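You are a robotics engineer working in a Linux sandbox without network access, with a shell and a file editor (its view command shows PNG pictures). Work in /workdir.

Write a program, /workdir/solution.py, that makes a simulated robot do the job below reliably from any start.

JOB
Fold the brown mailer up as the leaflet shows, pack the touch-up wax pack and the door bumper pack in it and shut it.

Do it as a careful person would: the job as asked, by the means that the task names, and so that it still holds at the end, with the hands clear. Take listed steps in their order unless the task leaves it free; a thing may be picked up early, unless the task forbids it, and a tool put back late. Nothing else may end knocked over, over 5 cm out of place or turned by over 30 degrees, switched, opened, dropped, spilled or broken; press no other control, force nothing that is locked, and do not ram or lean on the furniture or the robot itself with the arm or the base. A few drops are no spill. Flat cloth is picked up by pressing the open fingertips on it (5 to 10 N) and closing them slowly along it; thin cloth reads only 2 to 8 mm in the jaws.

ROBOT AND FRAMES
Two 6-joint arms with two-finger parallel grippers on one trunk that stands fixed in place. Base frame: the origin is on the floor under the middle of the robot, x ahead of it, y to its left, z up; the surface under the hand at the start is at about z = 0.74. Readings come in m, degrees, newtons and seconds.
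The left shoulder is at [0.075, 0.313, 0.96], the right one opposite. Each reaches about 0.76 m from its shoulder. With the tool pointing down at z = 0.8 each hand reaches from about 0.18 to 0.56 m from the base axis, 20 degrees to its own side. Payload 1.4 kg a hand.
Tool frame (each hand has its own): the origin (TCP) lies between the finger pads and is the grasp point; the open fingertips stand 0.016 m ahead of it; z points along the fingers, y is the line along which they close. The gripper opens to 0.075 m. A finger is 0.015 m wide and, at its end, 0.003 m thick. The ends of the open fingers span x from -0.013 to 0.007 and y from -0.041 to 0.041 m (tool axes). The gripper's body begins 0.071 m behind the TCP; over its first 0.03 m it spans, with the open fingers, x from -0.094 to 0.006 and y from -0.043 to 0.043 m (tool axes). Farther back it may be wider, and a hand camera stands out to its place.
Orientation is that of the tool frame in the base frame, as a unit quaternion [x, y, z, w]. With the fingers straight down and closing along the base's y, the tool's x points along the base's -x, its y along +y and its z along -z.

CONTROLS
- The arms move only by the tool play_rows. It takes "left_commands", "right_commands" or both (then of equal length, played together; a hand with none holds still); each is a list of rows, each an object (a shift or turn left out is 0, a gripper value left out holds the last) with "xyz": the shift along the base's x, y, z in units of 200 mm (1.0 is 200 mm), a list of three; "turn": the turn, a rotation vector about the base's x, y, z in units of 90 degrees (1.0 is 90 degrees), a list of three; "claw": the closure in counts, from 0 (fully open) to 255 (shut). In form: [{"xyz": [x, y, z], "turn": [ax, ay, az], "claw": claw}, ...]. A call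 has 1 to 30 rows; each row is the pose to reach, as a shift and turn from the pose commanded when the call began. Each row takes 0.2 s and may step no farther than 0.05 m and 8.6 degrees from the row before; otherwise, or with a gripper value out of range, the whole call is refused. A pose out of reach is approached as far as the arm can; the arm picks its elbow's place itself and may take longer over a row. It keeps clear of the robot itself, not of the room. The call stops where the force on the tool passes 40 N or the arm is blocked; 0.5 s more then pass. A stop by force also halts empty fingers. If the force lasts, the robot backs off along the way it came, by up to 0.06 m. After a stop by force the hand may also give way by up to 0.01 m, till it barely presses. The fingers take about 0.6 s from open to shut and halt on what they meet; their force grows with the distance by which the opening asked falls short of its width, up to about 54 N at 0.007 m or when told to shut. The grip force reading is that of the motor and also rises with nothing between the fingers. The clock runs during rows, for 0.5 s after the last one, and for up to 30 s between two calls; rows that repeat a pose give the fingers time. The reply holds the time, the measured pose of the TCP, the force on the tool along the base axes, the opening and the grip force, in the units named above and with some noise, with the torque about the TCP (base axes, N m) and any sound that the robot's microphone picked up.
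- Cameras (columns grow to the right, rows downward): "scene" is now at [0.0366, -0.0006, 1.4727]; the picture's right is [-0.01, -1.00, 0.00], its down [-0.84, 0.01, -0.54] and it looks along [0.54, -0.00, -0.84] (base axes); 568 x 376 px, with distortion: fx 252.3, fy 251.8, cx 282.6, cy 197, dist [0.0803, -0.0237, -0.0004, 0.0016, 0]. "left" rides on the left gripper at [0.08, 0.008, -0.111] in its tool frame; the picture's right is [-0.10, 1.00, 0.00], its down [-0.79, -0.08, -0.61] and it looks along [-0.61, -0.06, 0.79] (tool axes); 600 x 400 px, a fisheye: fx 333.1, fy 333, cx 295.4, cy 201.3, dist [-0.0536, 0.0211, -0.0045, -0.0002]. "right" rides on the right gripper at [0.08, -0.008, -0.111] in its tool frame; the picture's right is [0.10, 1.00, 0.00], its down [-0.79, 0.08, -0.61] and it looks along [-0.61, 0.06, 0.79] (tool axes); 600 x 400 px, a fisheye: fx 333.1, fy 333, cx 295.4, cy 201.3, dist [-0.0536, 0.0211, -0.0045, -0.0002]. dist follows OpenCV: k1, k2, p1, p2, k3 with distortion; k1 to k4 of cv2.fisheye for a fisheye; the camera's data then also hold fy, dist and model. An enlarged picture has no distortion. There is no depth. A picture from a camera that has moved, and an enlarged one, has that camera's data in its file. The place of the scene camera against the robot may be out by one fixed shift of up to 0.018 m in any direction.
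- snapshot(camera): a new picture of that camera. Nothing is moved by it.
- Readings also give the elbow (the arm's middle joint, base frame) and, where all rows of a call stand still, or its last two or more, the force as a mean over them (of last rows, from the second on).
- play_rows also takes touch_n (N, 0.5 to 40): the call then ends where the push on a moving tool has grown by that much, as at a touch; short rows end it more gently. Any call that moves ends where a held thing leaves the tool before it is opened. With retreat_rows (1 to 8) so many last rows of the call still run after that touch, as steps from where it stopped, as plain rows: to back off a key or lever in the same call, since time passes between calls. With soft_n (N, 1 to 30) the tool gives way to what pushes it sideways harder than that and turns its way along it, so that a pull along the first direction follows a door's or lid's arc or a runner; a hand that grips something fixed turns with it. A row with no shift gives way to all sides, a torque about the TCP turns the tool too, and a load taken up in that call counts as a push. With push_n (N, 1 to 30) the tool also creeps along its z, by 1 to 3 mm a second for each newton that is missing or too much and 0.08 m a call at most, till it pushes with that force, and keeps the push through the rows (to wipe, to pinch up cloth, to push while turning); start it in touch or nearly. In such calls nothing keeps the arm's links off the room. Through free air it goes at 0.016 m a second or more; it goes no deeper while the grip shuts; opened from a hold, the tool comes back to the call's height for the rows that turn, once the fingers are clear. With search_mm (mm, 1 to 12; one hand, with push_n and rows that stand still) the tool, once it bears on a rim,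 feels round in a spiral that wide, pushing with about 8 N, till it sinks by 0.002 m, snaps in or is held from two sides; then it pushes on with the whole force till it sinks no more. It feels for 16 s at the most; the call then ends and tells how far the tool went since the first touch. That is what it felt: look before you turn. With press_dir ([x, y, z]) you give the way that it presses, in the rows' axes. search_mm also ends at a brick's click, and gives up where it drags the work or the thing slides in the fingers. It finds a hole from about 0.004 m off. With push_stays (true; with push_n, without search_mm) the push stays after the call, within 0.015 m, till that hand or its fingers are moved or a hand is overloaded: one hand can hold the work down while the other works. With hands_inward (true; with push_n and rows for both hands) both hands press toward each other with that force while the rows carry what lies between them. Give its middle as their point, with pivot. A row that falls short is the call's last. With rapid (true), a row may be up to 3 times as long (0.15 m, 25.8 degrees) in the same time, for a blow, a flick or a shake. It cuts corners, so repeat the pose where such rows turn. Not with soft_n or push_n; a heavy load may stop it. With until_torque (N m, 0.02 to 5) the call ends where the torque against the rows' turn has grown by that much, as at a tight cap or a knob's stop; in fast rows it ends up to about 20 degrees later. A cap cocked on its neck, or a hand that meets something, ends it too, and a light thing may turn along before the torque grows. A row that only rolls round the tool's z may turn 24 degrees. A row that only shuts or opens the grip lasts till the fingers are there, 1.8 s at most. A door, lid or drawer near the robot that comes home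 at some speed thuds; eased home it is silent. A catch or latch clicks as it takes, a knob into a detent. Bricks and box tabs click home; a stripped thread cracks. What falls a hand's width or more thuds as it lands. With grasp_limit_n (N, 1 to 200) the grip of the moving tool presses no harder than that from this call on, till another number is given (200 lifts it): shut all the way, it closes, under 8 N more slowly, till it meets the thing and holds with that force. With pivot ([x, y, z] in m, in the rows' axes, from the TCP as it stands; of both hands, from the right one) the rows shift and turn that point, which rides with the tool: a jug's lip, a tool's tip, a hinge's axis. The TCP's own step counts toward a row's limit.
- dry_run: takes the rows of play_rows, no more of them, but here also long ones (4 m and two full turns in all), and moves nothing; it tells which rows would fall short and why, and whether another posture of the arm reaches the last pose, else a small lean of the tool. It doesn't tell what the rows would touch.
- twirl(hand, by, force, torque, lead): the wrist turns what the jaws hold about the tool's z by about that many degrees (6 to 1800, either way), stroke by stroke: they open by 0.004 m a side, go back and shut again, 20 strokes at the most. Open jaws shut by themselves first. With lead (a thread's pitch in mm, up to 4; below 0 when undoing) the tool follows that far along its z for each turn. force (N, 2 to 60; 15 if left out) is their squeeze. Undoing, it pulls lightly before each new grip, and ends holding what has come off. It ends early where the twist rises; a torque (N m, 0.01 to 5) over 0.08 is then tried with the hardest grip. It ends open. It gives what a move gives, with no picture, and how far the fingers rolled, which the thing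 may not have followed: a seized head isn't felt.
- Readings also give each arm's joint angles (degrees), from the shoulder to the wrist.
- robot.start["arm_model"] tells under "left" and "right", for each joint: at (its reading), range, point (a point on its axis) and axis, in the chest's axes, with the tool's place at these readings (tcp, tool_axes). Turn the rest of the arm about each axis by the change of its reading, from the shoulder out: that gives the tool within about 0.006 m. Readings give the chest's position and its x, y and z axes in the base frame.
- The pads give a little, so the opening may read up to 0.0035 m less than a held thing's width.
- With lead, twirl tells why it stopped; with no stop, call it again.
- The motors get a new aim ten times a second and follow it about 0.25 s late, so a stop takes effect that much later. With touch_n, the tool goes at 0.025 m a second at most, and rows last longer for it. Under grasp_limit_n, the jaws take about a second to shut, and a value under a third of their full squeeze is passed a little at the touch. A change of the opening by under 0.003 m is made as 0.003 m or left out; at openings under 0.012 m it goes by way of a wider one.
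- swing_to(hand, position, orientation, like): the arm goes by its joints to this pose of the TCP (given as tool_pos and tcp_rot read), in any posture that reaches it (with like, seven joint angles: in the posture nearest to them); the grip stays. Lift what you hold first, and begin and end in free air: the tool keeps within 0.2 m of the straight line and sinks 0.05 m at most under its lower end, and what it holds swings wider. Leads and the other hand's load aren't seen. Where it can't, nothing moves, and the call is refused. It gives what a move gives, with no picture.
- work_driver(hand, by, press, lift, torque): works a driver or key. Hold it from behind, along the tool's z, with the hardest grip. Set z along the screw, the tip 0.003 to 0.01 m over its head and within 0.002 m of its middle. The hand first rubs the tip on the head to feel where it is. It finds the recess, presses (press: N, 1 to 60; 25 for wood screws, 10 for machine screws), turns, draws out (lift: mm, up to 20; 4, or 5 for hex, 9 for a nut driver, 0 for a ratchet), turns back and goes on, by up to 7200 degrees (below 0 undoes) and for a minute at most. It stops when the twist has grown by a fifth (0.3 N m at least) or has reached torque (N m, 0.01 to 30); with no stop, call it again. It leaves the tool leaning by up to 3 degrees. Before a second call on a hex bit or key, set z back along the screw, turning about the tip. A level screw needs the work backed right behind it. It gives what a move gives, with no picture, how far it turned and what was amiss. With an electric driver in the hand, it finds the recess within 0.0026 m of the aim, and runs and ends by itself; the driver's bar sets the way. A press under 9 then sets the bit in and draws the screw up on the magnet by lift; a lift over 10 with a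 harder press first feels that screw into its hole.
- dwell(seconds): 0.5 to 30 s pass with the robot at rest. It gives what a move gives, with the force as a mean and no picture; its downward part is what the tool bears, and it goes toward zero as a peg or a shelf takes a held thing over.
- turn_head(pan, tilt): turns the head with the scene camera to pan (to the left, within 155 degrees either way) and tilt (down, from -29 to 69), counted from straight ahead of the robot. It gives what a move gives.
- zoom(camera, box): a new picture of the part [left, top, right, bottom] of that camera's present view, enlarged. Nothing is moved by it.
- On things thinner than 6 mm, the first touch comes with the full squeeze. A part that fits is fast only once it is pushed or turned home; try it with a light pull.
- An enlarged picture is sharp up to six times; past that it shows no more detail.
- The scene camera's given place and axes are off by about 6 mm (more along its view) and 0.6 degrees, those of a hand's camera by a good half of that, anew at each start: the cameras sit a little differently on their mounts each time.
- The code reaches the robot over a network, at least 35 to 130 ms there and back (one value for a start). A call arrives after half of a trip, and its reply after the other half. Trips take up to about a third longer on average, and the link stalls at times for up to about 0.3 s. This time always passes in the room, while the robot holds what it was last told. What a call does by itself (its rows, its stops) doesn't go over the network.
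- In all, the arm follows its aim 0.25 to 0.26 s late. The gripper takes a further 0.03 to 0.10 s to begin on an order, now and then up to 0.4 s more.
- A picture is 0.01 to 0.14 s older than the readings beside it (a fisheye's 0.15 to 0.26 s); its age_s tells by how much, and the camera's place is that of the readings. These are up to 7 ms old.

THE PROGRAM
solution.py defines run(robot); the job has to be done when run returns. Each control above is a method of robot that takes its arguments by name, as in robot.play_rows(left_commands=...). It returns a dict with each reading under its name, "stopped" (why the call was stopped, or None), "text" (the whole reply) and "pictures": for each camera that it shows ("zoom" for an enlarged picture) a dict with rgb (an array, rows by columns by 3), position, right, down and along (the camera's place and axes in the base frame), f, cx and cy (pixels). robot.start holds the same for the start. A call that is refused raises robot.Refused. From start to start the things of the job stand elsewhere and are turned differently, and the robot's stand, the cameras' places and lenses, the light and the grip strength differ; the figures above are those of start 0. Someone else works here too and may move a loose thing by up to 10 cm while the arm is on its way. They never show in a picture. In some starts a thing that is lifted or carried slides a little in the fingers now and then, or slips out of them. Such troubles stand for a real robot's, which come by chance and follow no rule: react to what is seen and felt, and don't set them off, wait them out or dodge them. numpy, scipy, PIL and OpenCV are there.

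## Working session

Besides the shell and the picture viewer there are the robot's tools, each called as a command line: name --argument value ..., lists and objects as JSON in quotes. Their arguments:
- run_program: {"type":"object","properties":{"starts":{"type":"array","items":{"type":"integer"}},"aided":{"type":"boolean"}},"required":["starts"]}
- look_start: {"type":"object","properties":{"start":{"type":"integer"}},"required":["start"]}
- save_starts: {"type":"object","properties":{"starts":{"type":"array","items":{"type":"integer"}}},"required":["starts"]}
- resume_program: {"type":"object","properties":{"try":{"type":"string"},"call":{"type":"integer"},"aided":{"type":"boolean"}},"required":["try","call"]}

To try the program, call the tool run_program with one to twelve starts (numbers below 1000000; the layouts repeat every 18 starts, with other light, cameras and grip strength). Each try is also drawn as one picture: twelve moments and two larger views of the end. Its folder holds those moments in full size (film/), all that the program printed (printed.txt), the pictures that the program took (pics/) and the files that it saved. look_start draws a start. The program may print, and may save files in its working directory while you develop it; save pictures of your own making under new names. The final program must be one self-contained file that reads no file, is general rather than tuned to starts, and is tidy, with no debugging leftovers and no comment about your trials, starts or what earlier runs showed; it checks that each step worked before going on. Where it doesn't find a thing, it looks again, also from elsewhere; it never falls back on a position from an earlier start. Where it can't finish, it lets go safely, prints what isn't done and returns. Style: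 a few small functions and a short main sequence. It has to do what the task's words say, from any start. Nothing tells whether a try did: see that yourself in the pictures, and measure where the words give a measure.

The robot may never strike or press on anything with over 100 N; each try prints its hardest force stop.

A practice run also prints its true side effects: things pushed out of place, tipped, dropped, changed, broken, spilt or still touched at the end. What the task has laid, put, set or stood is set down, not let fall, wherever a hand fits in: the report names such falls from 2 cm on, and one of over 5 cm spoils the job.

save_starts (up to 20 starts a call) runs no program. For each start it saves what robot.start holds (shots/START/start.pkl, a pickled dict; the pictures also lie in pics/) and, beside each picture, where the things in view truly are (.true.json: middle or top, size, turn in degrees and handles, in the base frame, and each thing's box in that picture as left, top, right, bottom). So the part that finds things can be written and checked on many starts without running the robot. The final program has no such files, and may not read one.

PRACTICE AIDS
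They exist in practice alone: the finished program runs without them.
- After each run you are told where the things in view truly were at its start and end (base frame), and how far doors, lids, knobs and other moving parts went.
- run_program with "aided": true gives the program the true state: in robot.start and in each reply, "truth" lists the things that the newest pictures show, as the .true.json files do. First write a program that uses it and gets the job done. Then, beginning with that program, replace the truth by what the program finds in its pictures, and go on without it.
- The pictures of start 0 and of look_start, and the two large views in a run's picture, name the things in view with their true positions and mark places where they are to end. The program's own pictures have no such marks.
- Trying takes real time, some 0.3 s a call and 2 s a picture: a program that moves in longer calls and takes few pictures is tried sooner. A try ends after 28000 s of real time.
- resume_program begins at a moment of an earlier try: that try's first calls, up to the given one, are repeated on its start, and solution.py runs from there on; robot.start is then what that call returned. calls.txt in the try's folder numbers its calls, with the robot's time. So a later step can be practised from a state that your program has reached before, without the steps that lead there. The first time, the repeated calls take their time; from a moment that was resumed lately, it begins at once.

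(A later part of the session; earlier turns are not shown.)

```bash
cd /workdir; cat src/d_calib.py src/e_steps.py
```

```text
# ---------------------------------------------------------------- finding the mailer, and the hands against it

TABLE_CORNER, TABLE_CELL = np.array([60.0, -640.0]), 2.0
FINGER = np.array([(6.5, 23.5, -52), (6.5, 12, -25), (6.5, 5.7, -8), (6.5, 3.8, 6), (6, 2.3, 15), (6, -0.25, 15),
                   (-5.3, -0.25, 15), (-12.4, -0.25, 8), (-26, -0.25, -11), (-38, -0.25, -31)])


def scene_view(rig, points, margin=25):
    """An enlarged picture around the points, with the scene camera's known error taken out."""
    pixels = rig.overview.project(np.array(points, float))
    middle, size = (pixels.max(0) + pixels.min(0)) / 2, np.ptp(pixels, axis=0) + margin
    whole = np.array(rig.overview.colours.shape[1::-1])
    size = whole * min(1, max(size / whole))
    corner = np.clip(middle - size / 2, 0, whole - size)
    view = View(rig.call("zoom", camera="scene", box=[*map(int, corner), *map(int, corner + size)])["pictures"]["zoom"])
    view.camera = rig.overview.camera
    return view


def top_view(view, height=0):
    """The picture laid out on a level over the table: rows along x, columns along y."""
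    cells = np.moveaxis(np.mgrid[:380, :640], 0, -1) * TABLE_CELL + TABLE_CORNER
    pixels = view.project(np.dstack([cells, np.full(cells.shape[:2], TABLE + height)]))
    return view.sample(pixels), view.shows(pixels)


def band_pass(image):
    return cv2.GaussianBlur(image, (0, 0), 1.2) - cv2.GaussianBlur(image, (0, 0), 5)


def rough_blank(view):
    """The shape at which a drawing of the blank, darker than the table and creased, matches the picture."""
    colours, shown = top_view(view)
    warmth = cv2.blur(colours[..., 0] - colours[..., 2], (3, 3))
    brown = cv2.erode(np.uint8(shown & (warmth > 0.55 * np.median(warmth[shown]))), np.ones((9, 9)))
    image = cv2.copyMakeBorder(np.tanh(band_pass(colours.mean(-1)) / 0.02) * brown, *[160] * 4, cv2.BORDER_CONSTANT)
    guesses = []
    for yaw in range(-180, 180, 3):
        drawing = np.zeros((321, 321), np.float32)
        for panel in PANELS.values():
            corners = np.int32(16 * (160 + panel.outline @ spin(0, 0, yaw)[1::-1, :2].T / TABLE_CELL))
            cv2.fillPoly(drawing, [corners], -1, shift=4)
            cv2.polylines(drawing, [corners], True, -2, shift=4)
        _, score, _, cell = cv2.minMaxLoc(cv2.matchTemplate(image, band_pass(drawing), cv2.TM_CCORR))
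        guesses.append((score, *TABLE_CORNER + TABLE_CELL * np.array(cell[::-1]), yaw))
    _, x, y, yaw = max(guesses)
    return {**dict.fromkeys(PANELS, 0), "left tabs": False, "right tabs": False, "x": x, "y": y, "yaw": yaw}


def shape_model(view, shape, names):
    kinds = placed_marks(shape, view.camera.origin).kinds

    def model(values):
        return placed_marks({**shape, **dict(zip(names, values))}, view.camera.origin, kinds), view.camera
    return model, np.array([shape[name] for name in names], float)


def agreement(view, shape):
    """How much better than by chance the lines of a shape show in the picture, and how well they could."""
    middle, across, evidence, weight = card_evidence(view, placed_marks(shape, view.camera.origin), view.camera, 12)
    gaps = (middle[:, None] - middle) * 700 / view.picture["f"]
    crowd = (abs(np.einsum("ijk,ik->ij", gaps, across)) < 2.5) & (np.linalg.norm(gaps, axis=2) < 9) & (abs(across @ across.T) > 0.9)
    share = weight / (crowd @ weight + 1e-6)
    return share @ (nearest_peaks(evidence, 2.5)[1] - 0.5 * evidence.mean(1) - 0.3 * weight), share @ weight


def locked(shape, side):
    return shape[f"{side} tabs"]


def loose_creases(shape):
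    """The creases that may have given a little, and by how much."""
    loose = {name: 2.5 for name in PANELS if 8 < shape[name] and not any(side in name and locked(shape, side) for side in SIDES)}
    loose.update({f"{side} lid wing": 2.5 for side in SIDES if 8 < shape[f"{side} lid wing"] < 80})
    loose.update({name: 0.7 for name in ("front wall", "back wall") if all(locked(shape, side) for side in SIDES)})
    return {**loose, "lid": 1.5} if shape["back wall"] > 8 else loose


def nearest_shape(view, shape, slip, worked=()):
    """The shape fitted to the picture, for a mailer that may have slipped so far and had these creases worked."""
    spreads = {"x": slip, "y": slip, "yaw": slip / 3, **loose_creases(shape), **dict.fromkeys(worked, 5)}
    names, spread = [*spreads], np.array([*spreads.values()])
    model, expected = shape_model(view, shape, names)
    rough = search(view, model, expected, spread, int(np.clip(3.5 * slip * view.picture["f"] / 700, 30, 110)))
    model, _ = shape_model(view, {**shape, **dict(zip(names, rough))}, names)
    return {**shape, **dict(zip(names, refine(view, model, rough, spread, tolerances=(4, 3, 2, 2), expected=expected).values))}


def fit_shape(view, guesses, slip, worked=()):
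    """The best shape near any of the guesses, with each worked crease tried through its whole swing."""
    def best_of(likeliest, *others):
        return max(likeliest, *others, likeliest, key=lambda shape: agreement(view, shape)[0] + 0.5 * (shape is likeliest))
    best = best_of(*(nearest_shape(view, guess, slip, worked) for guess in guesses))
    for name in worked:
        angles = np.arange(-2, 93 if name == "lid" else 112, 2)
        scores = gaussian_filter1d([agreement(view, {**best, name: angle})[0] for angle in angles], 0.7)
        peaks = angles[(scores == maximum_filter1d(scores, 9)) & (scores >= scores.max() - 2) & (abs(angles - best[name]) > 4)]
        best = best_of(best, *(nearest_shape(view, {**best, name: angle}, 2, worked) for angle in peaks[:4]))
    return best


def park(rig, *arms):
    """Draws the arms aside, out of the scene camera's view of the mailer."""
    goals = {arm: Goal(np.array([270, arm.sign * 420, 950.0]), DOWN) for arm in arms or rig.arms}
    for pace in 30, 15:
        with suppress(Trouble):
            rig.move({arm: [goal] for arm, goal in goals.items()}, pace)
            break
    for arm, goal in goals.items():
        if arm.adrift:
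            rig.swing(arm, goal)


def shape_view(rig, shapes, margin):
    points = np.vstack([placed_marks(shape, rig.overview.camera.origin).points for shape in shapes])
    return scene_view(rig, points, margin)


def survey(rig, outcomes=({},), worked=(), slip=7):
    """Parks the arms and fits the mailer's shape to a new picture, from the likely changes; if need be all around."""
    def clarity(view, shape):
        rig.agree = getattr(rig, 'agree', []) + [np.divide(*agreement(view, shape))]
        return np.divide(*agreement(view, shape))
    park(rig)
    guesses = [{**rig.shape, **outcome} for outcome in outcomes]
    view = shape_view(rig, guesses, 25 + slip)
    shape = fit_shape(view, guesses, slip, worked)
    if clarity(view, shape) < 0.12:
        view = shape_view(rig, guesses, 90)
        around = [{**guess, "x": guess["x"] + x, "y": guess["y"] + y, "yaw": guess["yaw"] + yaw} for guess in guesses[:2]
                  for x in range(-100, 101, 50) for y in range(-100, 101, 50) for yaw in (-15, 0, 15) if np.hypot(x, y) < 120]
        place = max((nearest_shape(view, guess, 16) for guess in around), key=lambda shape: agreement(view, shape)[0])
        guesses = [{**guess, **{name: place[name] for name in ("x", "y", "yaw")}} for guess in guesses]
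        view = shape_view(rig, guesses, 30)
        shape = fit_shape(view, guesses, 5, worked)
        if clarity(view, shape) < 0.05:
            raise Trouble("the mailer's shape can't be made out")
    rig.shape = shape


def finger_marks():
    """The outline of the open fingers as the hand's camera sees it, in tool axes from the fingertips."""
    rows = []
    for sign in 1, -1:
        outline = (FINGER + (0, OPEN / 2, -TIP)) * (1, sign, 1)
        for a, b in zip(outline, outline[1:]):
            rows += [(a + part * (b - a), (b - a) / 7, sign * unit(np.cross(a - (80, 0, -127), b - a)), EDGE)
                     for part in (0.2, 0.5, 0.8)]
    return Marks(*map(np.array, zip(*rows)))


def find_mount(arm, views):
    """Where a hand's camera truly sits, in tool axes from the fingertips, by the fingers in its pictures."""
    mean = View({**views[-1].picture, "rgb": np.mean([view.picture["rgb"] for view in views], 0)})
    told = Camera((mean.camera.origin - arm.read_tip) @ arm.read_axes, arm.read_axes.T @ mean.camera.axes)
    marks, spread = finger_marks(), np.repeat([3.5, 0.35], 3)

    def model(change):
        return marks, shifted(told, change, told.origin)
    rough = search(mean, model, np.zeros(6), spread, 40, finger_evidence)
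    return model(refine(mean, model, rough, spread, finger_evidence, (3, 2, 2, 1.5)).values)[1]


def sighting(rig, arm, joints, view, mount, wide):
    """What a hand's picture tells: its pose error, how sure that is, and how the unknowns would explain it."""
    tip, axes, pivots, shafts = arm.chain(joints + arm.bend(joints))
    camera = Camera(tip + axes @ mount.origin, axes @ mount.axes)
    marks = placed_marks(rig.shape, camera.origin, MARKS.kinds)
    pixels = view.project(marks.points, camera)
    view.mask_strangers(pixels[view.shows(pixels)])

    def model(change):
        return marks, shifted(camera, change, tip)
    change = np.zeros(6)
    for spread, reach in [((9, 3.2), 80), ((3, 1.2), 30)] if wide else []:
        change = search(view, model, change, np.repeat(spread, 3), reach)
    fit = refine(view, model, change, np.repeat([8, 4], 3), tolerances=(4, 3, 2, 2))
    sureness = np.linalg.inv(2 * np.linalg.inv(fit.information) + np.diag(np.repeat([0.4, 0.08], 3) ** 2))
    slopes, first = np.zeros((6, 21)), 3 + 9 * rig.arms.index(arm)
    slopes[:2, :2] = -np.eye(2)
    slopes[:, 2] = [*np.radians([tip[1] - rig.shape["y"], rig.shape["x"] - tip[0]]), 0, 0, 0, -1]
    slopes[:, first:first + 6] = np.hstack([np.radians(np.cross(shafts, tip - pivots)), shafts]).T
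    slopes[3:, first + 6:first + 9] = axes
    return fit.values, sureness, slopes


def fit_hands(rig, shots, mounts):
    """Fits the mailer's place, the joints' offsets and the cameras' tilts to the pictures; the share that agree."""
    prior = np.diag(1 / np.array([12, 12, 1.5] + 2 * [1.5, 2.5, 2.5, 3, 2, 3, 0.3, 0.3, 0.3]) ** 2)
    total = np.zeros(21)
    for wide in True, False, False:
        errors, sureness, slopes = map(np.array, zip(*(sighting(rig, *shot, mounts[shot[0]], wide) for shot in shots)))
        trust = np.ones(len(shots))
        for scale in 400, 200, 100, 50, 30, 30, 30:
            weighted = np.einsum("n,nij,nik->njk", trust, slopes, sureness)
            step = np.linalg.solve(prior + (weighted @ slopes).sum(0), np.einsum("njk,nk", weighted, errors) - prior @ total)
            misses = errors - slopes @ step
            trust = 1 / (1 + (np.einsum("ni,nij,nj->n", misses, sureness, misses) / scale) ** 2)
        total += step
        rig.shape.update({name: rig.shape[name] + change for name, change in zip(("x", "y", "yaw"), step)})
        for arm, change in zip(rig.arms, step[3:].reshape(2, 9)):
            arm.offsets = arm.offsets + change[:6]
            mounts[arm] = shifted(mounts[arm], np.r_[0, 0, 0, change[6:]], np.zeros(3))
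    return trust


def take_shots(rig, arm):
    """Pictures of the blank from the postures in which the hand will work."""
    shots = []
    for x, y, height, lean, pitch, turn in ((380, 150, 110, 10, 0, 0), (430, 170, 80, 45, 0, 0), (340, 200, 90, 40, 0, 20),
                                            (340, 90, 80, 20, 0, 30), (330, 20, 100, 0, 10, 30), (410, 0, 80, 25, 0, 0),
                                            (440, 80, 120, 45, 15, 10), (370, 110, 75, 0, 20, -10),
                                            (400, 130, 90, 0, 40, -90), (310, 50, 80, -15, 25, -90)):
        tip = np.array([x, arm.sign * y, TABLE + height])
        rig.move({arm: [Goal(tip, posture(arm, lean, pitch, turn), jaws=OPEN)]})
        shots.append((arm, arm.joints, View(rig.call("snapshot", camera=arm.side)["pictures"][arm.side])))
    return shots, find_mount(arm, [view for _, _, view in shots])


def find_blank(rig, tilt):
    """Finds the flat blank with the head at a tilt; returns the picture."""
    rig.call("turn_head", pan=0, tilt=tilt)
    rig.overview = View(rig.call("snapshot", camera="scene")["pictures"]["scene"])
    guess = rough_blank(scene_view(rig, [(x, y, TABLE) for x in (150, 740) for y in (-330, 330)], 0))
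    view = shape_view(rig, [guess], 25)
    view.mask_strangers(view.project(placed_marks(guess, view.camera.origin).points))
    rig.shape = nearest_shape(view, guess, 6)
    return view


def fit_scene_camera(rig, view):
    """Corrects the scene camera's place so that it sees the blank where the hands do."""
    marks, pivot = placed_marks(rig.shape, view.camera.origin), np.array([rig.shape["x"], rig.shape["y"], TABLE])

    def model(change):
        return marks, shifted(view.camera, change, pivot)
    spread = np.array([15, 15, 15, 0.8, 0.8, 1.5])
    rig.overview.camera = model(refine(view, model, search(view, model, np.zeros(6), spread, 60), spread).values)[1]


def calibrate(rig):
    """Finds the blank, and by it the errors of the arms and cameras; again if it was moved meanwhile."""
    park(rig)
    for tilt in 62, 66, 58:
        view, shots, mounts = find_blank(rig, tilt), [], {}
        for arm in rig.arms:
            arm.offsets = np.zeros(6)
            more, mounts[arm] = take_shots(rig, arm)
            shots += more
            park(rig, arm)
        trust = fit_hands(rig, shots, mounts)
        fit_scene_camera(rig, view)
        for arm in rig.arms:
            arm.goal, arm.mount = Goal(*arm.true_pose(arm.aim)), mounts[arm]
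        before = rig.shape
        with suppress(Trouble):
            survey(rig)
            log('trust', np.sort(trust)[:8], 'moved', [rig.shape[k] - before[k] for k in ('x', 'y', 'yaw')], 'offs', rig.left.offsets, '|', rig.right.offsets)
            if np.median(trust) > 0.5 and max(abs(rig.shape[name] - before[name]) for name in ("x", "y", "yaw")) < 3:
                return
    raise Trouble("the flat mailer is not to be made out")


# ---------------------------------------------------------------- moving and holding the mailer

def on_table(shape, point):
    return spin(0, 0, shape["yaw"]) @ point + (shape["x"], shape["y"], TABLE)


def outreach(arm, tip):
    """How far a place is from an arm's shoulder, seen from above."""
    return np.linalg.norm((tip - arm.pivots[0])[:2])


def sliding_spots(rig, target):
    """A spot on the card for each hand: far apart, and in easy reach before and after the slide."""
    def strain(arm, spot):
        places = [on_table(shape, spot) for shape in (rig.shape, target)]
        return max(max(0, 3 * (280 - tip[0]), outreach(arm, tip) - 510, -arm.sign * tip[1]) for tip in places)
    spots = [(0, 195), (0, 125), (30, 125)] + ([(-88, 118), (88, 118), (185, 108)] if rig.shape["back wall"] < 10 else [])
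    pairs = [(np.array([*a, CARD]), np.array([b[0], -b[1], CARD])) for a in spots for b in spots]
    best = max(pairs, key=lambda pair: np.linalg.norm(pair[0] - pair[1]) - 5 * sum(map(strain, rig.arms, pair)))
    return dict(zip(rig.arms, best))


def slide(rig, target):
    """Presses a fingertip on either side of the mailer and slides it to the target x, y and yaw."""
    start, target = rig.shape, {**rig.shape, **target}
    stages = [{name: start[name] + part * (target[name] - start[name]) for name in ("x", "y", "yaw")}
              for part in np.linspace(0, 1, 7)]
    routes = {}
    for arm, spot in sliding_spots(rig, target).items():
        tips = [on_table(stage, spot) for stage in stages]
        pulls = 4 * unit(np.gradient(tips, axis=0)) - 8 * UP
        route = [(tips[0] + 70 * UP, 0 * UP), (tips[0] + 10 * UP, 0 * UP), (tips[0], -8 * UP), *zip(tips, pulls)]
        routes[arm] = [Goal(tip, posture(arm, 15, np.clip((outreach(arm, tip) - 400) / 6, 0, 25), -10), force, 0) for tip, force in route]
    rig.move({arm: route[:1] for arm, route in routes.items()})
    rig.move({arm: route[1:] for arm, route in routes.items()}, 7)
    let_go(rig, *rig.arms)


def let_go(rig, *arms, lift=90, opening=30):
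    """Eases the fingertips' push off where they stand, opens them if they pinch, and draws them back."""
    def route(arm):
        tip, axes, jaws = arm.true_pose()[0], arm.goal.axes, opening * (arm.width > 1)
        return [Goal(tip, axes, -5 * UP), *[Goal(tip + 2 * UP, axes, jaws=jaws)] * 3, Goal(tip - lift * axes[:, 2], axes)]
    rig.move({arm: route(arm) for arm in arms}, 12)


def hold(rig, arm, spot, axes, force=(0, 0, -20)):
    """Presses the card to the table with a fingertip."""
    rig.move({arm: [rig.goal((*spot, 110), axes)]})
    rig.move({arm: [rig.goal((*spot, 14), axes)]}, 15)
    rig.move({arm: [rig.goal((*spot, CARD), axes, push) for push in (0 * UP, -8 * UP, force)]}, 4)


def on_flap(rig, name, angle, reach, along, behind=0):
    """In the mailer's frame: the point so far from a flap's crease, along it and behind it, with the flap at an angle."""
    _, hinge, outward, _ = PANELS[name]
    axes, origin = panel_frames({**rig.shape, name: angle, "x": 0, "y": 0, "yaw": 0})[name]
    return origin + axes @ (hinge + reach * outward + along * abs(outward[[1, 0, 2]]) - behind * UP) - TABLE * UP


def pad_goal(rig, point, axes, toward, force=(0, 0, 0), jaws=40):
    """A goal that puts one finger's end at a point, with the other finger toward the given side of it."""
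    return rig.goal(point + axes[:, 1] * np.sign(axes[:, 1] @ toward) * jaws / 2, axes, force, abs(jaws))


def pry(rig, arm, name, width, along, axes, force, rise):
    """Lifts a flat flap's edge by the friction of a finger's pad till it stays ajar, then gets the pad under it."""
    inward, edge = -PANELS[name].outward, on_flap(rig, name, 0, width, along, CARD / 2)

    def pad(point, push=(0, 0, 0)):
        return pad_goal(rig, point, axes, inward, push)

    def missed():
        return (arm.true_pose()[0] - arm.goal.tip) @ spin(0, 0, rig.shape["yaw"])

    def landing(push):
        return [pad(edge - 9 * inward + 10 * UP), pad(edge - 9 * inward, -2.5 * UP), pad(edge, push * inward - 2.5 * UP)]

    def lifted(angle):
        radial, rising = cos(angle) * inward - sin(angle) * UP, sin(angle) * inward + cos(angle) * UP
        return pad(edge + width * (inward - radial) + give * radial, force * (radial + min(0.5, angle / 30) * rising))
    rig.move({arm: [pad(edge - 12 * inward + 70 * UP)]})
    rig.move({arm: [pad(edge - 12 * inward + 12 * UP), pad(edge - 12 * inward - 4 * UP, -4 * UP)]}, 6)
    edge[2] += missed()[2] - 4
    log('pry', name, 'table', edge[2], missed())
    rig.move({arm: landing(force)}, 6)
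    start, give = rig.place_of(arm), missed() @ inward
    log('  miss', missed())
    for arc in (3, 10, 20), (28,), (36,), (44,), (52,):
        rig.move({arm: [*map(lifted, arc)]}, 4)
        log('  ', arc[-1], rig.place_of(arm) - start)
        if rig.place_of(arm)[2] - start[2] > rise:
            break
    rig.call("dwell", seconds=4); show(rig, arm, 'pry')
    rig.move({arm: [pad(edge - 10 * inward + 20 * UP), *landing(2)]}, 6)
    show(rig, arm, 'bite')


def push_goal(rig, name, angle, reach, along, behind, axes, force, jaws=0):
    """A goal that pushes a flap shut: with the closed fingers, or with the pad of the trailing one if they are open."""
    point, beyond = (on_flap(rig, name, angle, reach, along, depth) for depth in (behind, behind - 1))
    return pad_goal(rig, point, axes, -PANELS[name].outward, force * (beyond - point), jaws)


def rim_goal(rig, name, angle, width, along, axes, force, overlap=16):
    """A goal that pushes a flap shut with the pad of one open finger, which reaches so far past the flap's edge."""
    edge, face, beyond = (on_flap(rig, name, angle, width - back, along, depth) for back, depth in ((0, 1.5), (overlap, 1.5), (0, 0.5)))
    point = edge + overlap * axes[:, 2] if axes[:, 2] @ (beyond - edge) < 0 else face
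    point[2] = max(point[2], 11)
    return pad_goal(rig, point, axes, -PANELS[name].outward, force * (beyond - edge), 26)


def push_along(rig, arm, route, force, most):
    """Follows goals whose forces are of unit size, pushing as hard as it takes; the holding hand braces against it."""
    holder, held = rig.other(arm), rig.other(arm).goal
    for goal in route:
        for _ in range(3):
            brace = held._replace(force=held.force - 0.6 * force * goal.force * (1, 1, 0))
            rig.move({arm: [goal._replace(force=force * goal.force)], holder: [brace]}, 8)
            lag, spare = (goal.tip - arm.true_pose()[0]) @ goal.force, most - force
            force = np.clip(force + lag / 4 + most / 20, 0, most)
            show(rig, arm, 'f%.1f' % force)
            if lag < 5 or spare < 0.5:
                break
    return held


def overbend(rig, arm, route, force, most):
    """Follows a route that folds a flap well past square, waits for the crease to take a set, and eases back."""
    held = push_along(rig, arm, route, force, most)
    rig.call("dwell", seconds=8); peek(rig, 'bent', (0, 0, 50), 220)
    back = [goal._replace(force=0 * UP) for goal in route[-2:len(route) // 3:-1]]
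    rig.move({arm: back, rig.other(arm): [held]}, 10)


def draw_back(rig, arm, distance=80):
    """Draws the fingers back along their length."""
    rig.move({arm: [arm.goal._replace(tip=arm.goal.tip - distance * arm.goal.axes[:, 2], force=0 * UP)]}, 15)


def enter(rig, arm, goal, distance=80):
    """Brings the fingers to a goal along their length."""
    rig.move({arm: [goal._replace(tip=goal.tip - distance * goal.axes[:, 2], force=0 * UP)]})
    rig.move({arm: [goal]}, 12)


def hold_floor(rig, arm):
    hold(rig, arm, (-17, arm.sign * 25), posture(arm, 9, 18), -19 * UP)


def hold_side_flap(rig, arm, u):
    hold(rig, arm, (u, arm.sign * 138), posture(arm, 39, -4), -18 * UP)
```

```bash
cd /workdir; cat src/f_fold.py src/g_pack.py
```

```text
# ---------------------------------------------------------------- folding the box

LEAST_EAR = 71


def lift_lid(rig):
    """Takes the flat lid by its right wing and lifts it till the back wall stays ajar."""
    left, right, wing = *rig.arms, "right lid wing"

    def grip(angle, jaws=0, force=0):
        rig.shape["back wall"] = angle
        axes = spin(0, -angle, 0) @ posture(right, 38, 15 - 0.55 * angle)
        return rig.goal(on_flap(rig, wing, 52, 24, 172), axes, force * np.array([-sin(angle), 0, cos(angle)]), jaws)
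    hold(rig, left, (175, 55), posture(left, 10, 15), (0, -2, -17))
    pry(rig, right, wing, 53.4, 190, posture(right, 10, 20), 7, 23)
    arc = [push_goal(rig, wing, angle, reach, along, CARD / 2, posture(right, lean, 18), 2.5, 40)
           for angle, reach, along, lean in ((5, 45, 190, 10), (20, 45, 190, 10), (35, 42, 188, 14), (50, 36, 182, 24))]
    rig.move({right: [*arc, grip(0, 12), *[grip(0)] * 4]}, 6, grasp_limit_n=15); show(rig, right, 'pinch'); peek(rig, 'pinch', (90, -60, 50), 170)
    let_go(rig, left)
    hold(rig, left, (-15, 62), posture(left, 38, roll=90), -13 * UP)
    rig.move({right: [grip(angle, 0, 2) for angle in range(12, 97, 12)]}, 8)
    rig.call("dwell", seconds=5); show(rig, right, 'lifted'); peek(rig, 'lifted', (90, -60, 50), 170)
    rig.move({right: [grip(80), grip(65), grip(58), grip(58, 30)]}, 8, grasp_limit_n=200)
    draw_back(rig, right)
    let_go(rig, left)


def bend_back_wall(rig):
    """Gets behind the lid and pushes the back wall over."""
    left, right, ajar = *rig.arms, rig.shape["back wall"]

    def behind(angle, gap, lean, v=-52, force=1):
        return push_goal(rig, "back wall", angle, 102, v, gap, posture(right, lean, 4), force)
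    hold_side_flap(rig, left, -15)
    beside = behind(ajar, 55, 55, -175, 0)
    rig.move({right: [beside._replace(tip=beside.tip + (0, -20, 60)), beside]})
    rig.move({right: [behind(ajar, 55, 55, force=0)]}, 15); show(rig, right, 'under'); peek(rig, 'under', (90, -60, 50), 170)
    route = [behind(*stage) for stage in ((52, 28, 55), (70, 15, 55), (90, 7, 52), (110, 4, 45), (125, 3, 40), (135, 3, 35), (144, 3, 30))
             if stage[0] > ajar]
    overbend(rig, right, route, 1, 3)
    rig.move({right: [behind(70, 20, 55, force=0)]}, 10)
    draw_back(rig, right)
    let_go(rig, left)


def crack_front_wall(rig):
    """Holds the front wall flat and tips the rest up by the right wing, till the crease between them stays ajar."""
    left, right, wing = *rig.arms, "right lid wing"
    crease, back, ajar = on_flap(rig, "front wall", 0, 0, 0), rig.shape["back wall"], min(rig.shape[wing], 35)

    def grip(tilt, jaws=0, force=0, bent=-3):
        rig.shape["back wall"] = back - 0.36 * tilt
        tipped, arm = spin(0, -tilt, 0), on_flap(rig, wing, bent, 26, 182) - crease
        axes = tipped @ spin(0, 90 - rig.shape["back wall"], 0) @ posture(right, 48, 0, 0.6 * bent, 90)
        return rig.goal(crease + tipped @ arm, axes, force * tipped @ unit(np.cross(arm, (0, 1, 0))), jaws)
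    hold(rig, left, (-73, 15), posture(left, 44, 0, 36, 115), -15 * UP)
    enter(rig, right, grip(0, 60, 0, ajar))
    rig.move({right: [grip(0)] * 5}, 8, grasp_limit_n=15); show(rig, right, 'pinch'); peek(rig, 'pinch', (0, 0, 80), 220)
    rig.move({right: [grip(tilt, 0, 1.5) for tilt in range(10, 51, 10)]}, 8)
    rig.call("dwell", seconds=6); show(rig, right, 'tipped'); peek(rig, 'tipped', (0, 0, 80), 220)
    rig.move({right: [grip(38), grip(27)]}, 8)
    let_go(rig, left)
    draw_back(rig, left, 60); peek(rig, 'free', (0, 0, 80), 220)
    rig.move({right: [grip(15), grip(0), grip(0, 40)]}, 8, grasp_limit_n=200)
    draw_back(rig, right)


def bend_front_wall(rig):
    left, right, ajar = *rig.arms, rig.shape["front wall"]

    def behind(angle, force=1):
        return rim_goal(rig, "front wall", angle, 62.4, 20, posture(right, -33 + angle / 12, 37, -90), force)
    hold(rig, left, (22, 64), posture(left, 45, 0, 3, 92), -22 * UP)
    under = behind(ajar - 4, 0)
    rig.move({right: [under._replace(tip=under.tip + (-12, 0, 80))]})
    rig.move({right: [under._replace(tip=under.tip + (-12, 0, 0)), under]}, 6); show(rig, right, 'under')
    overbend(rig, right, [behind(angle) for angle in range(35, 146, 11) if angle > ajar], 2, 8)
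    draw_back(rig, right)
    let_go(rig, left)


def swing_flap(rig, arm, name, along, posture_at, most):
    """Pushes a small flap of an upright panel from behind till it is well past square."""
    route = [push_goal(rig, name, angle, 42, along, 4, posture_at(angle), 1)
             for angle in np.r_[np.linspace(rig.shape[name] - 18, 70, 5), 90, 110, 130, 146]]
    enter(rig, arm, route[0]._replace(force=0 * UP), 60); show(rig, arm, 'entered')
    overbend(rig, arm, route[1:], 0.5, most)
    draw_back(rig, arm)


def fold_ears(rig, arm):
    """Folds the ears on an arm's side in, while the other arm holds the side flap across from them."""
    def from_behind(angle):
        return posture(arm, 59, 0, np.clip(0.3 * angle - 9, 0, 34), 25 - angle / 6)
    hold_side_flap(rig, rig.other(arm), -8)
    for end, along, posture_at in ("back", 73, from_behind), ("front", -71, lambda _: posture(arm, 47, roll=90)):
        if rig.shape[f"{arm.side} {end} ear"] < LEAST_EAR:
            swing_flap(rig, arm, f"{arm.side} {end} ear", along, posture_at, 3)
    let_go(rig, rig.other(arm))


def side_panels(arm):
    return [f"{arm.side} {part}" for part in ("outer wall", "wall top", "inner wall")]


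def raise_side(rig, arm):
    """Pries the end of a side flap up and lifts it till the outer wall stays half up."""
    outer, top, inner = side_panels(arm)

    def rim(raised, curled, lean):
        rig.shape.update({outer: raised, top: curled / 2})
        return rim_goal(rig, inner, curled / 2, 60.6, 0, posture(arm, lean, 10), 1)
    hold_floor(rig, rig.other(arm))
    pry(rig, arm, top, 67.4, 0, posture(arm, 10, 10), 5, 38); peek(rig, 'pried', (0, arm.sign * 120, 30), 170)
    overbend(rig, arm, [rim(*stage) for stage in ((3, 22, 20), (15, 28, 30), (30, 33, 30), (45, 37, 30), (60, 40, 30), (75, 42, 30))], 1, 4)
    draw_back(rig, arm)
    let_go(rig, rig.other(arm))


def press_ears(rig, arm):
    """Presses on the top edges of both ears on an arm's side and draws them together, which stands their walls upright."""
    def on_ears(height, jaws, press=0):
        return rig.goal((2.7, arm.sign * inboard, height), posture(arm, 51, 0, 3 - rig.shape["yaw"], -90), -press * UP, jaws)
    inboard = 76 + np.mean([30 * cos(rig.shape[f"{arm.side} {end} ear"]) for end in ("front", "back")])
    rig.move({arm: [on_ears(135, OPEN)]})
    rig.move({arm: [on_ears(76, OPEN), on_ears(65, OPEN), on_ears(65, OPEN, 17)]}, 6); show(rig, arm, 'on ears'); peek(rig, 'on ears', (0, 0, 60), 150)
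    rig.move({arm: between(arm.goal, on_ears(54.5, 31, 18), 9)}); show(rig, arm, 'drawn'); peek(rig, '', (0, 0, 60), 150)
    rig.move({arm: [on_ears(55, 34.5, 16)] * 2}); show(rig, arm, 'eased'); peek(rig, '', (0, 0, 60), 150)


def inner_wall_goal(rig, arm, raised, curled, lean, jaws=60, reach=41, gap=3.5, force=1):
    """A goal with one finger's pad on the inner wall and the other finger behind the outer wall."""
    outer, top, inner = side_panels(arm)
    rig.shape.update({outer: raised, top: curled / 2})
    along, pitch = (np.interp(curled, (60, 100), ends) for ends in ((5, 19), (42, 49)))
    return push_goal(rig, inner, curled / 2, reach, along, gap, posture(arm, lean, pitch), force, -jaws)


def level_inner_wall(rig, arm):
    """Stands the outer wall upright by pushing the inner wall over till it lies level above the box."""
    raised, top, inner = (rig.shape[name] for name in side_panels(arm))
    raised, curled = min(raised, 55), min(top + inner, 112)
    stages = (55, 35, 35), (69, 45, 32), (78, 58, 29), (81, 75, 26), (81, 93, 23)
    if curled > 75:
        stages = [(angle, 112, 100 - angle, 54) for angle in (65, 75, 85, 90)]
    hold_floor(rig, rig.other(arm))
    enter(rig, arm, inner_wall_goal(rig, arm, raised, curled, 35, gap=18, force=0), 60)
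    push_along(rig, arm, [inner_wall_goal(rig, arm, *stage) for stage in stages], 1.5, 6); peek(rig, 'level', (0, arm.sign * 40, 60), 150)
    let_go(rig, rig.other(arm))


def click_tabs(rig, arm):
    """Sinks astride the double wall till the palm presses on its top, and pinches it till the tabs click into their slots.

    A firm pinch brings the tabs over the slots, a twist of the wrist dips them in, and easing the jaws lets them sink.
    """
    def astride(height, press, jaws, twist=0):
        tip = 26, arm.sign * (89.5 + 44 * sin(twist)), height
        return rig.goal(tip, posture(arm, -twist, 50), -press * UP, jaws)._replace(lever=PALM)
    closing = [inner_wall_goal(rig, arm, 90, *stage, 2, 0) for stage in ((156, -11, 32, 36), (170, -6, 17, 35))]
    rig.move({arm: closing[:1]}, 4)
    rig.move({arm: [closing[1], astride(31, 0, 13), astride(20, 11, 14)]}, 2); show(rig, arm, 'down'); peek(rig, '', (0, arm.sign * 40, 60), 150)
    height = np.clip(rig.place_of(arm)[2], 19, 25)
    for twist in 9, 11, 13, 13:
        for stage in (10, 14, -4), (10, 0, -4), (17, 0, twist), (18, 14, 4):
            if not rig.clicks:
                rig.move({arm: [astride(height, *stage)] * 3}, 4); show(rig, arm, '%s g%.0f' % (stage, arm.squeeze)); peek(rig, '', (0, arm.sign * 40, 60), 150)


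def roll_side(rig, arm):
    """Rolls the inner wall down with one finger while the other backs the outer wall, and locks it."""
    trapped = rig.shape[f"{arm.side} wall top"] + rig.shape[f"{arm.side} inner wall"] > 160 or arm is rig.left
    level_inner_wall(rig, arm)
    if trapped:
        park(rig, rig.other(arm))
    else:
        press_ears(rig, rig.left)
    rolling = [inner_wall_goal(rig, arm, 90, *stage, 38, 2, 3) for stage in ((100, 20, 52), (118, 11, 47), (140, 0, 37))]
    rig.clicks = 0
    with suppress(Trouble):
        rig.move({arm: [goal._replace(force=goal.force * UP) for goal in rolling]}, 4, grasp_limit_n=200); show(rig, arm, 'rolled'); peek(rig, '', (0, arm.sign * 40, 60), 150)
        click_tabs(rig, arm)
    let_go(rig, arm, lift=10)
    if not rig.clicks:
        unrolling = [*rolling[::-1], inner_wall_goal(rig, arm, 70, 100, 35, OPEN)]
        rig.move({arm: [goal._replace(force=0 * UP) for goal in unrolling]}, 6); peek(rig, 'unrolled', (0, arm.sign * 40, 60), 150)
    rig.move({arm: [arm.goal._replace(tip=arm.goal.tip + 80 * UP)]}, 15)
    if not trapped:
        let_go(rig, rig.left)
    if rig.clicks:
        return {f"{arm.side} tabs": True, **dict(zip(side_panels(arm), (90, 80, 100))), "front wall": 88, "back wall": 86}


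# ---------------------------------------------------------------- the packs

Pack = namedtuple("Pack", "name length width green")
Place = namedtuple("Place", "middle yaw misfit")
PACKS = Pack("touch-up wax pack", 110, 45, True), Pack("door bumper pack", 85, 52, False)
PACK_HEIGHT = 18.0


def fit_pack(pack, cells, eye, level):
    """The place at which a pack lying on that level best casts the outline of these cells."""
    ways = np.array([(cos(angle), sin(angle)) for angle in range(0, 360, 10)])
    extents, fits = (cells @ ways.T).max(0), []
    middle = np.array([*(cells.max(0) + cells.min(0)) / 2, TABLE + level + PACK_HEIGHT / 2])
    box = (np.mgrid[:2, :2, :2].reshape(3, 8).T - 0.5) * (pack.length, pack.width, PACK_HEIGHT)
    for yaw in range(0, 180, 2):
        rays = middle + box @ spin(0, 0, yaw).T - eye
        outline = (eye + rays * (middle[2] - eye[2]) / rays[:, 2:])[:, :2]
        shift, misfit = np.linalg.lstsq(ways, extents - (outline @ ways.T).max(0), rcond=None)[:2]
        fits.append(Place(middle + (*shift, 0), yaw, np.sqrt(misfit[0] / len(ways))))
    return min(fits, key=lambda fit: fit.misfit)


def packs_in(view, pack, worst, level=0):
    """The places where a picture seems to show the pack, known by its colour and size; the likeliest first."""
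    colours, shown = top_view(view, level + PACK_HEIGHT / 2)
    red, green, blue = np.moveaxis(colours, -1, 0)
    tinted = shown & (np.maximum(green, blue) - red > 0.2) & ((green > blue) == pack.green)
    count, blobs = cv2.connectedComponents(cv2.dilate(np.uint8(tinted), np.ones((5, 5))))
    patches = [np.argwhere(tinted & (blobs == blob)) * TABLE_CELL + TABLE_CORNER for blob in range(1, count)]
    fits = [fit_pack(pack, cells, view.camera.origin, level) for cells in patches if len(cells) > 60]
    log('  pack_in', pack.name, [tuple(fit) for fit in fits])
    return sorted((fit for fit in fits if fit.misfit < worst), key=lambda fit: fit.misfit)


def hand_view(rig, arm):
    view = View(rig.call("snapshot", camera=arm.side)["pictures"][arm.side])
    tip, axes = arm.true_pose()
    view.camera = Camera(tip + axes @ arm.mount.origin, axes @ arm.mount.axes)
    return view


def find_pack(rig, pack):
    """Looks for a pack on either half of the table and closely at what may be it; then with the hands' cameras."""
    for sign in 1, -1:
        half = scene_view(rig, [(x, sign * y, TABLE) for x in (230, 700) for y in (-60, 540)], 0)
        for rough in packs_in(half, pack, 40)[:3]:
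            for place in packs_in(scene_view(rig, [rough.middle + (0, y, 0) for y in (-130, 130)], 0), pack, 7):
                return place
    for arm in rig.arms:
        for x, y in (300, 330), (400, 430), (470, 300):
            rig.move({arm: [Goal(np.array([x, arm.sign * y, 920.0]), DOWN, jaws=OPEN)]})
            for place in packs_in(hand_view(rig, arm), pack, 15):
                return place
        park(rig, arm)
    raise Trouble(f"the {pack.name} is not to be seen")


def grasp_axes(arm, place):
    """Tool axes that close across a pack, tilted along and across it no more than the reach asks for; and the tilt along it."""
    rolls = sorted((-arm.sign * place.yaw + turns * 180 for turns in (-1, 0, 1)), key=lambda roll: abs(roll - 25))[:2]
    for tilt, cant, roll in sorted(product(range(0, 45, 5), (0, 6, 12), rolls), key=lambda way: way[0] + 2.2 * way[1]):
        along, across, _ = np.sign((place.middle - arm.pivots[1]) @ posture(arm, roll=roll))
        axes = posture(arm, roll=roll) @ spin(0, along * tilt, 0) @ spin(-across * cant, 0, 0)
        if arm.reaches(place.middle, axes):
            return axes, along * tilt
    raise Trouble("a pack lies out of reach")


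def nearer_arm(rig, place):
    return rig.left if place.middle[1] > rig.shape["y"] else rig.right


def holds(arm, pack):
    return arm.jaws == 0 and abs(arm.width - pack.width + 1) < 6


def look_closely(rig, arm, pack, place):
    """Brings the open hand over a pack till its camera shows the pack where it is expected; returns that place."""
    for _ in range(4):
        axes, _ = grasp_axes(arm, place)
        rig.move({arm: [Goal(place.middle - 75 * axes[:, 2], axes, jaws=OPEN)]})
        expected, place = place, next(iter(packs_in(hand_view(rig, arm), pack, 25)), None)
        if not place or np.linalg.norm(place.middle - expected.middle) > 130:
            raise Trouble(f"the {pack.name} is no longer there")
        if place.misfit < 7 and np.linalg.norm(place.middle - expected.middle) < 25 and abs(sin(place.yaw - expected.yaw)) < 0.3:
            return place
    raise Trouble(f"the {pack.name} can't be made out")


def pick_pack(rig, arm, pack, place):
    """Lowers the fingers on either side of a pack till they touch the table, and takes it from a little above."""
    place = look_closely(rig, arm, pack, place)
    axes, arm.tilt = grasp_axes(arm, place)
    cant = abs(axes[2, 1])
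    middle = place.middle + cant * OPEN / 2 * UP
    rig.move({arm: [Goal(middle + 30 * UP, axes), Goal(middle, axes)]}, 8); show(rig, arm, 'beside')
    if arm.true_pose()[0][2] > middle[2] + 6:
        raise Trouble(f"a finger came down on the {pack.name}")
    rig.move({arm: [Goal(middle - 13 * UP, axes, -3 * UP)]}, 6)
    show(rig, arm, 'table')
    rig.move({arm: [Goal(middle * (1, 1, 0) + (arm.true_pose()[0][2] + 6 - 22 * cant) * UP, axes)] * 3}, 8)
    rig.move({arm: [arm.goal._replace(jaws=0)] * 6}, grasp_limit_n=12); show(rig, arm, 'closed g%.0f' % arm.squeeze)
    carry_pack(rig, arm, pack, [arm.goal._replace(tip=arm.goal.tip + 16 * UP)], 10)


def carry_pack(rig, arm, pack, route, pace):
    rig.move({arm: route}, pace); show(rig, arm, 'carried g%.0f' % arm.squeeze)
    if not holds(arm, pack):
        raise Trouble(f"the {pack.name} is not in the fingers")


def release_pack(rig, arm, pack):
    rig.move({arm: [arm.goal._replace(force=0 * UP, jaws=pack.width + 8)] * 4}, grasp_limit_n=200)


def lay_aside(rig, arm, pack):
    """Sets the pack in the hand down on a spot in easy reach and clear of the card."""
    def merit(spot):
        clearance = np.linalg.norm(card - spot, axis=1).min()
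        return 100 * arm.reaches(spot, axes) + min(clearance, 90) - 0.2 * np.linalg.norm(spot[:2] - (400, arm.sign * 370))
    card, axes = placed_marks(rig.shape, rig.overview.camera.origin).points, DOWN @ spin(0, arm.tilt, 0)
    spot = max((np.array([x, arm.sign * y, TABLE]) for x in (380, 420, 460) for y in (370, 410, 450)), key=merit)
    carry_pack(rig, arm, pack, [Goal(spot + max(arm.goal.tip[2] - TABLE, 35) * UP, axes)], 15)
    rig.move({arm: [Goal(spot + 12 * UP, axes), Goal(spot + 4 * UP, axes, -2 * UP)]}, 6)
    release_pack(rig, arm, pack)
    draw_back(rig, arm)


def put_in_box(rig, arm, pack, level):
    """Lowers the pack between the lid and the front wall onto that level."""
    def inside(u, v, height, pitch, press=0, jaws=None):
        return rig.goal((u, arm.sign * v, height), posture(arm, 0, pitch, 0, 90), -press * UP, jaws)
    carry_pack(rig, arm, pack, [inside(-5, 260, 30, 16)], 20)
    carry_pack(rig, arm, pack, [inside(-5, 200, 100, 16), inside(-5, 8, 100, 16)], 20); peek(rig, 'over', (0, 0, 60), 170)
    rig.move({arm: [inside(0, 8, 62, 15), inside(6, 8, level + 28, 12), inside(9, 8, level + 12, 10), inside(9, 8, level + 9, 10, 2)]}, 6)
    show(rig, arm, 'down'); peek(rig, 'down', (0, 0, 60), 170)
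    release_pack(rig, arm, pack); show(rig, arm, 'open')
    rig.move({arm: [inside(5, 8, level + 35, 12), inside(-3, 8, 100, 16)]}, 8)
    rig.move({arm: [inside(-10, 200, 150, 16)]})


def clear_pack(rig, pack, place):
    arm = nearer_arm(rig, place)
    pick_pack(rig, arm, pack, place)
    lay_aside(rig, arm, pack)


def stow_pack(rig, pack, level):
    """Puts a pack in the box, or, if it lies too far off for an upright grasp, nearer by."""
    place = find_pack(rig, pack)
    arm = nearer_arm(rig, place)
    pick_pack(rig, arm, pack, place)
    if abs(arm.tilt) > 10:
        lay_aside(rig, arm, pack)
    else:
        put_in_box(rig, arm, pack, level)


def lies_in_box(rig, pack, level):
    for place in packs_in(shape_view(rig, [rig.shape], 0), pack, 9, level):
        u, v, _ = (place.middle - on_table(rig.shape, 0 * UP)) @ spin(0, 0, rig.shape["yaw"])
        log('  in box', u, v, place.yaw - rig.shape['yaw'])
        return abs(u - 8) < 16 and abs(v) < 24
    return False
```

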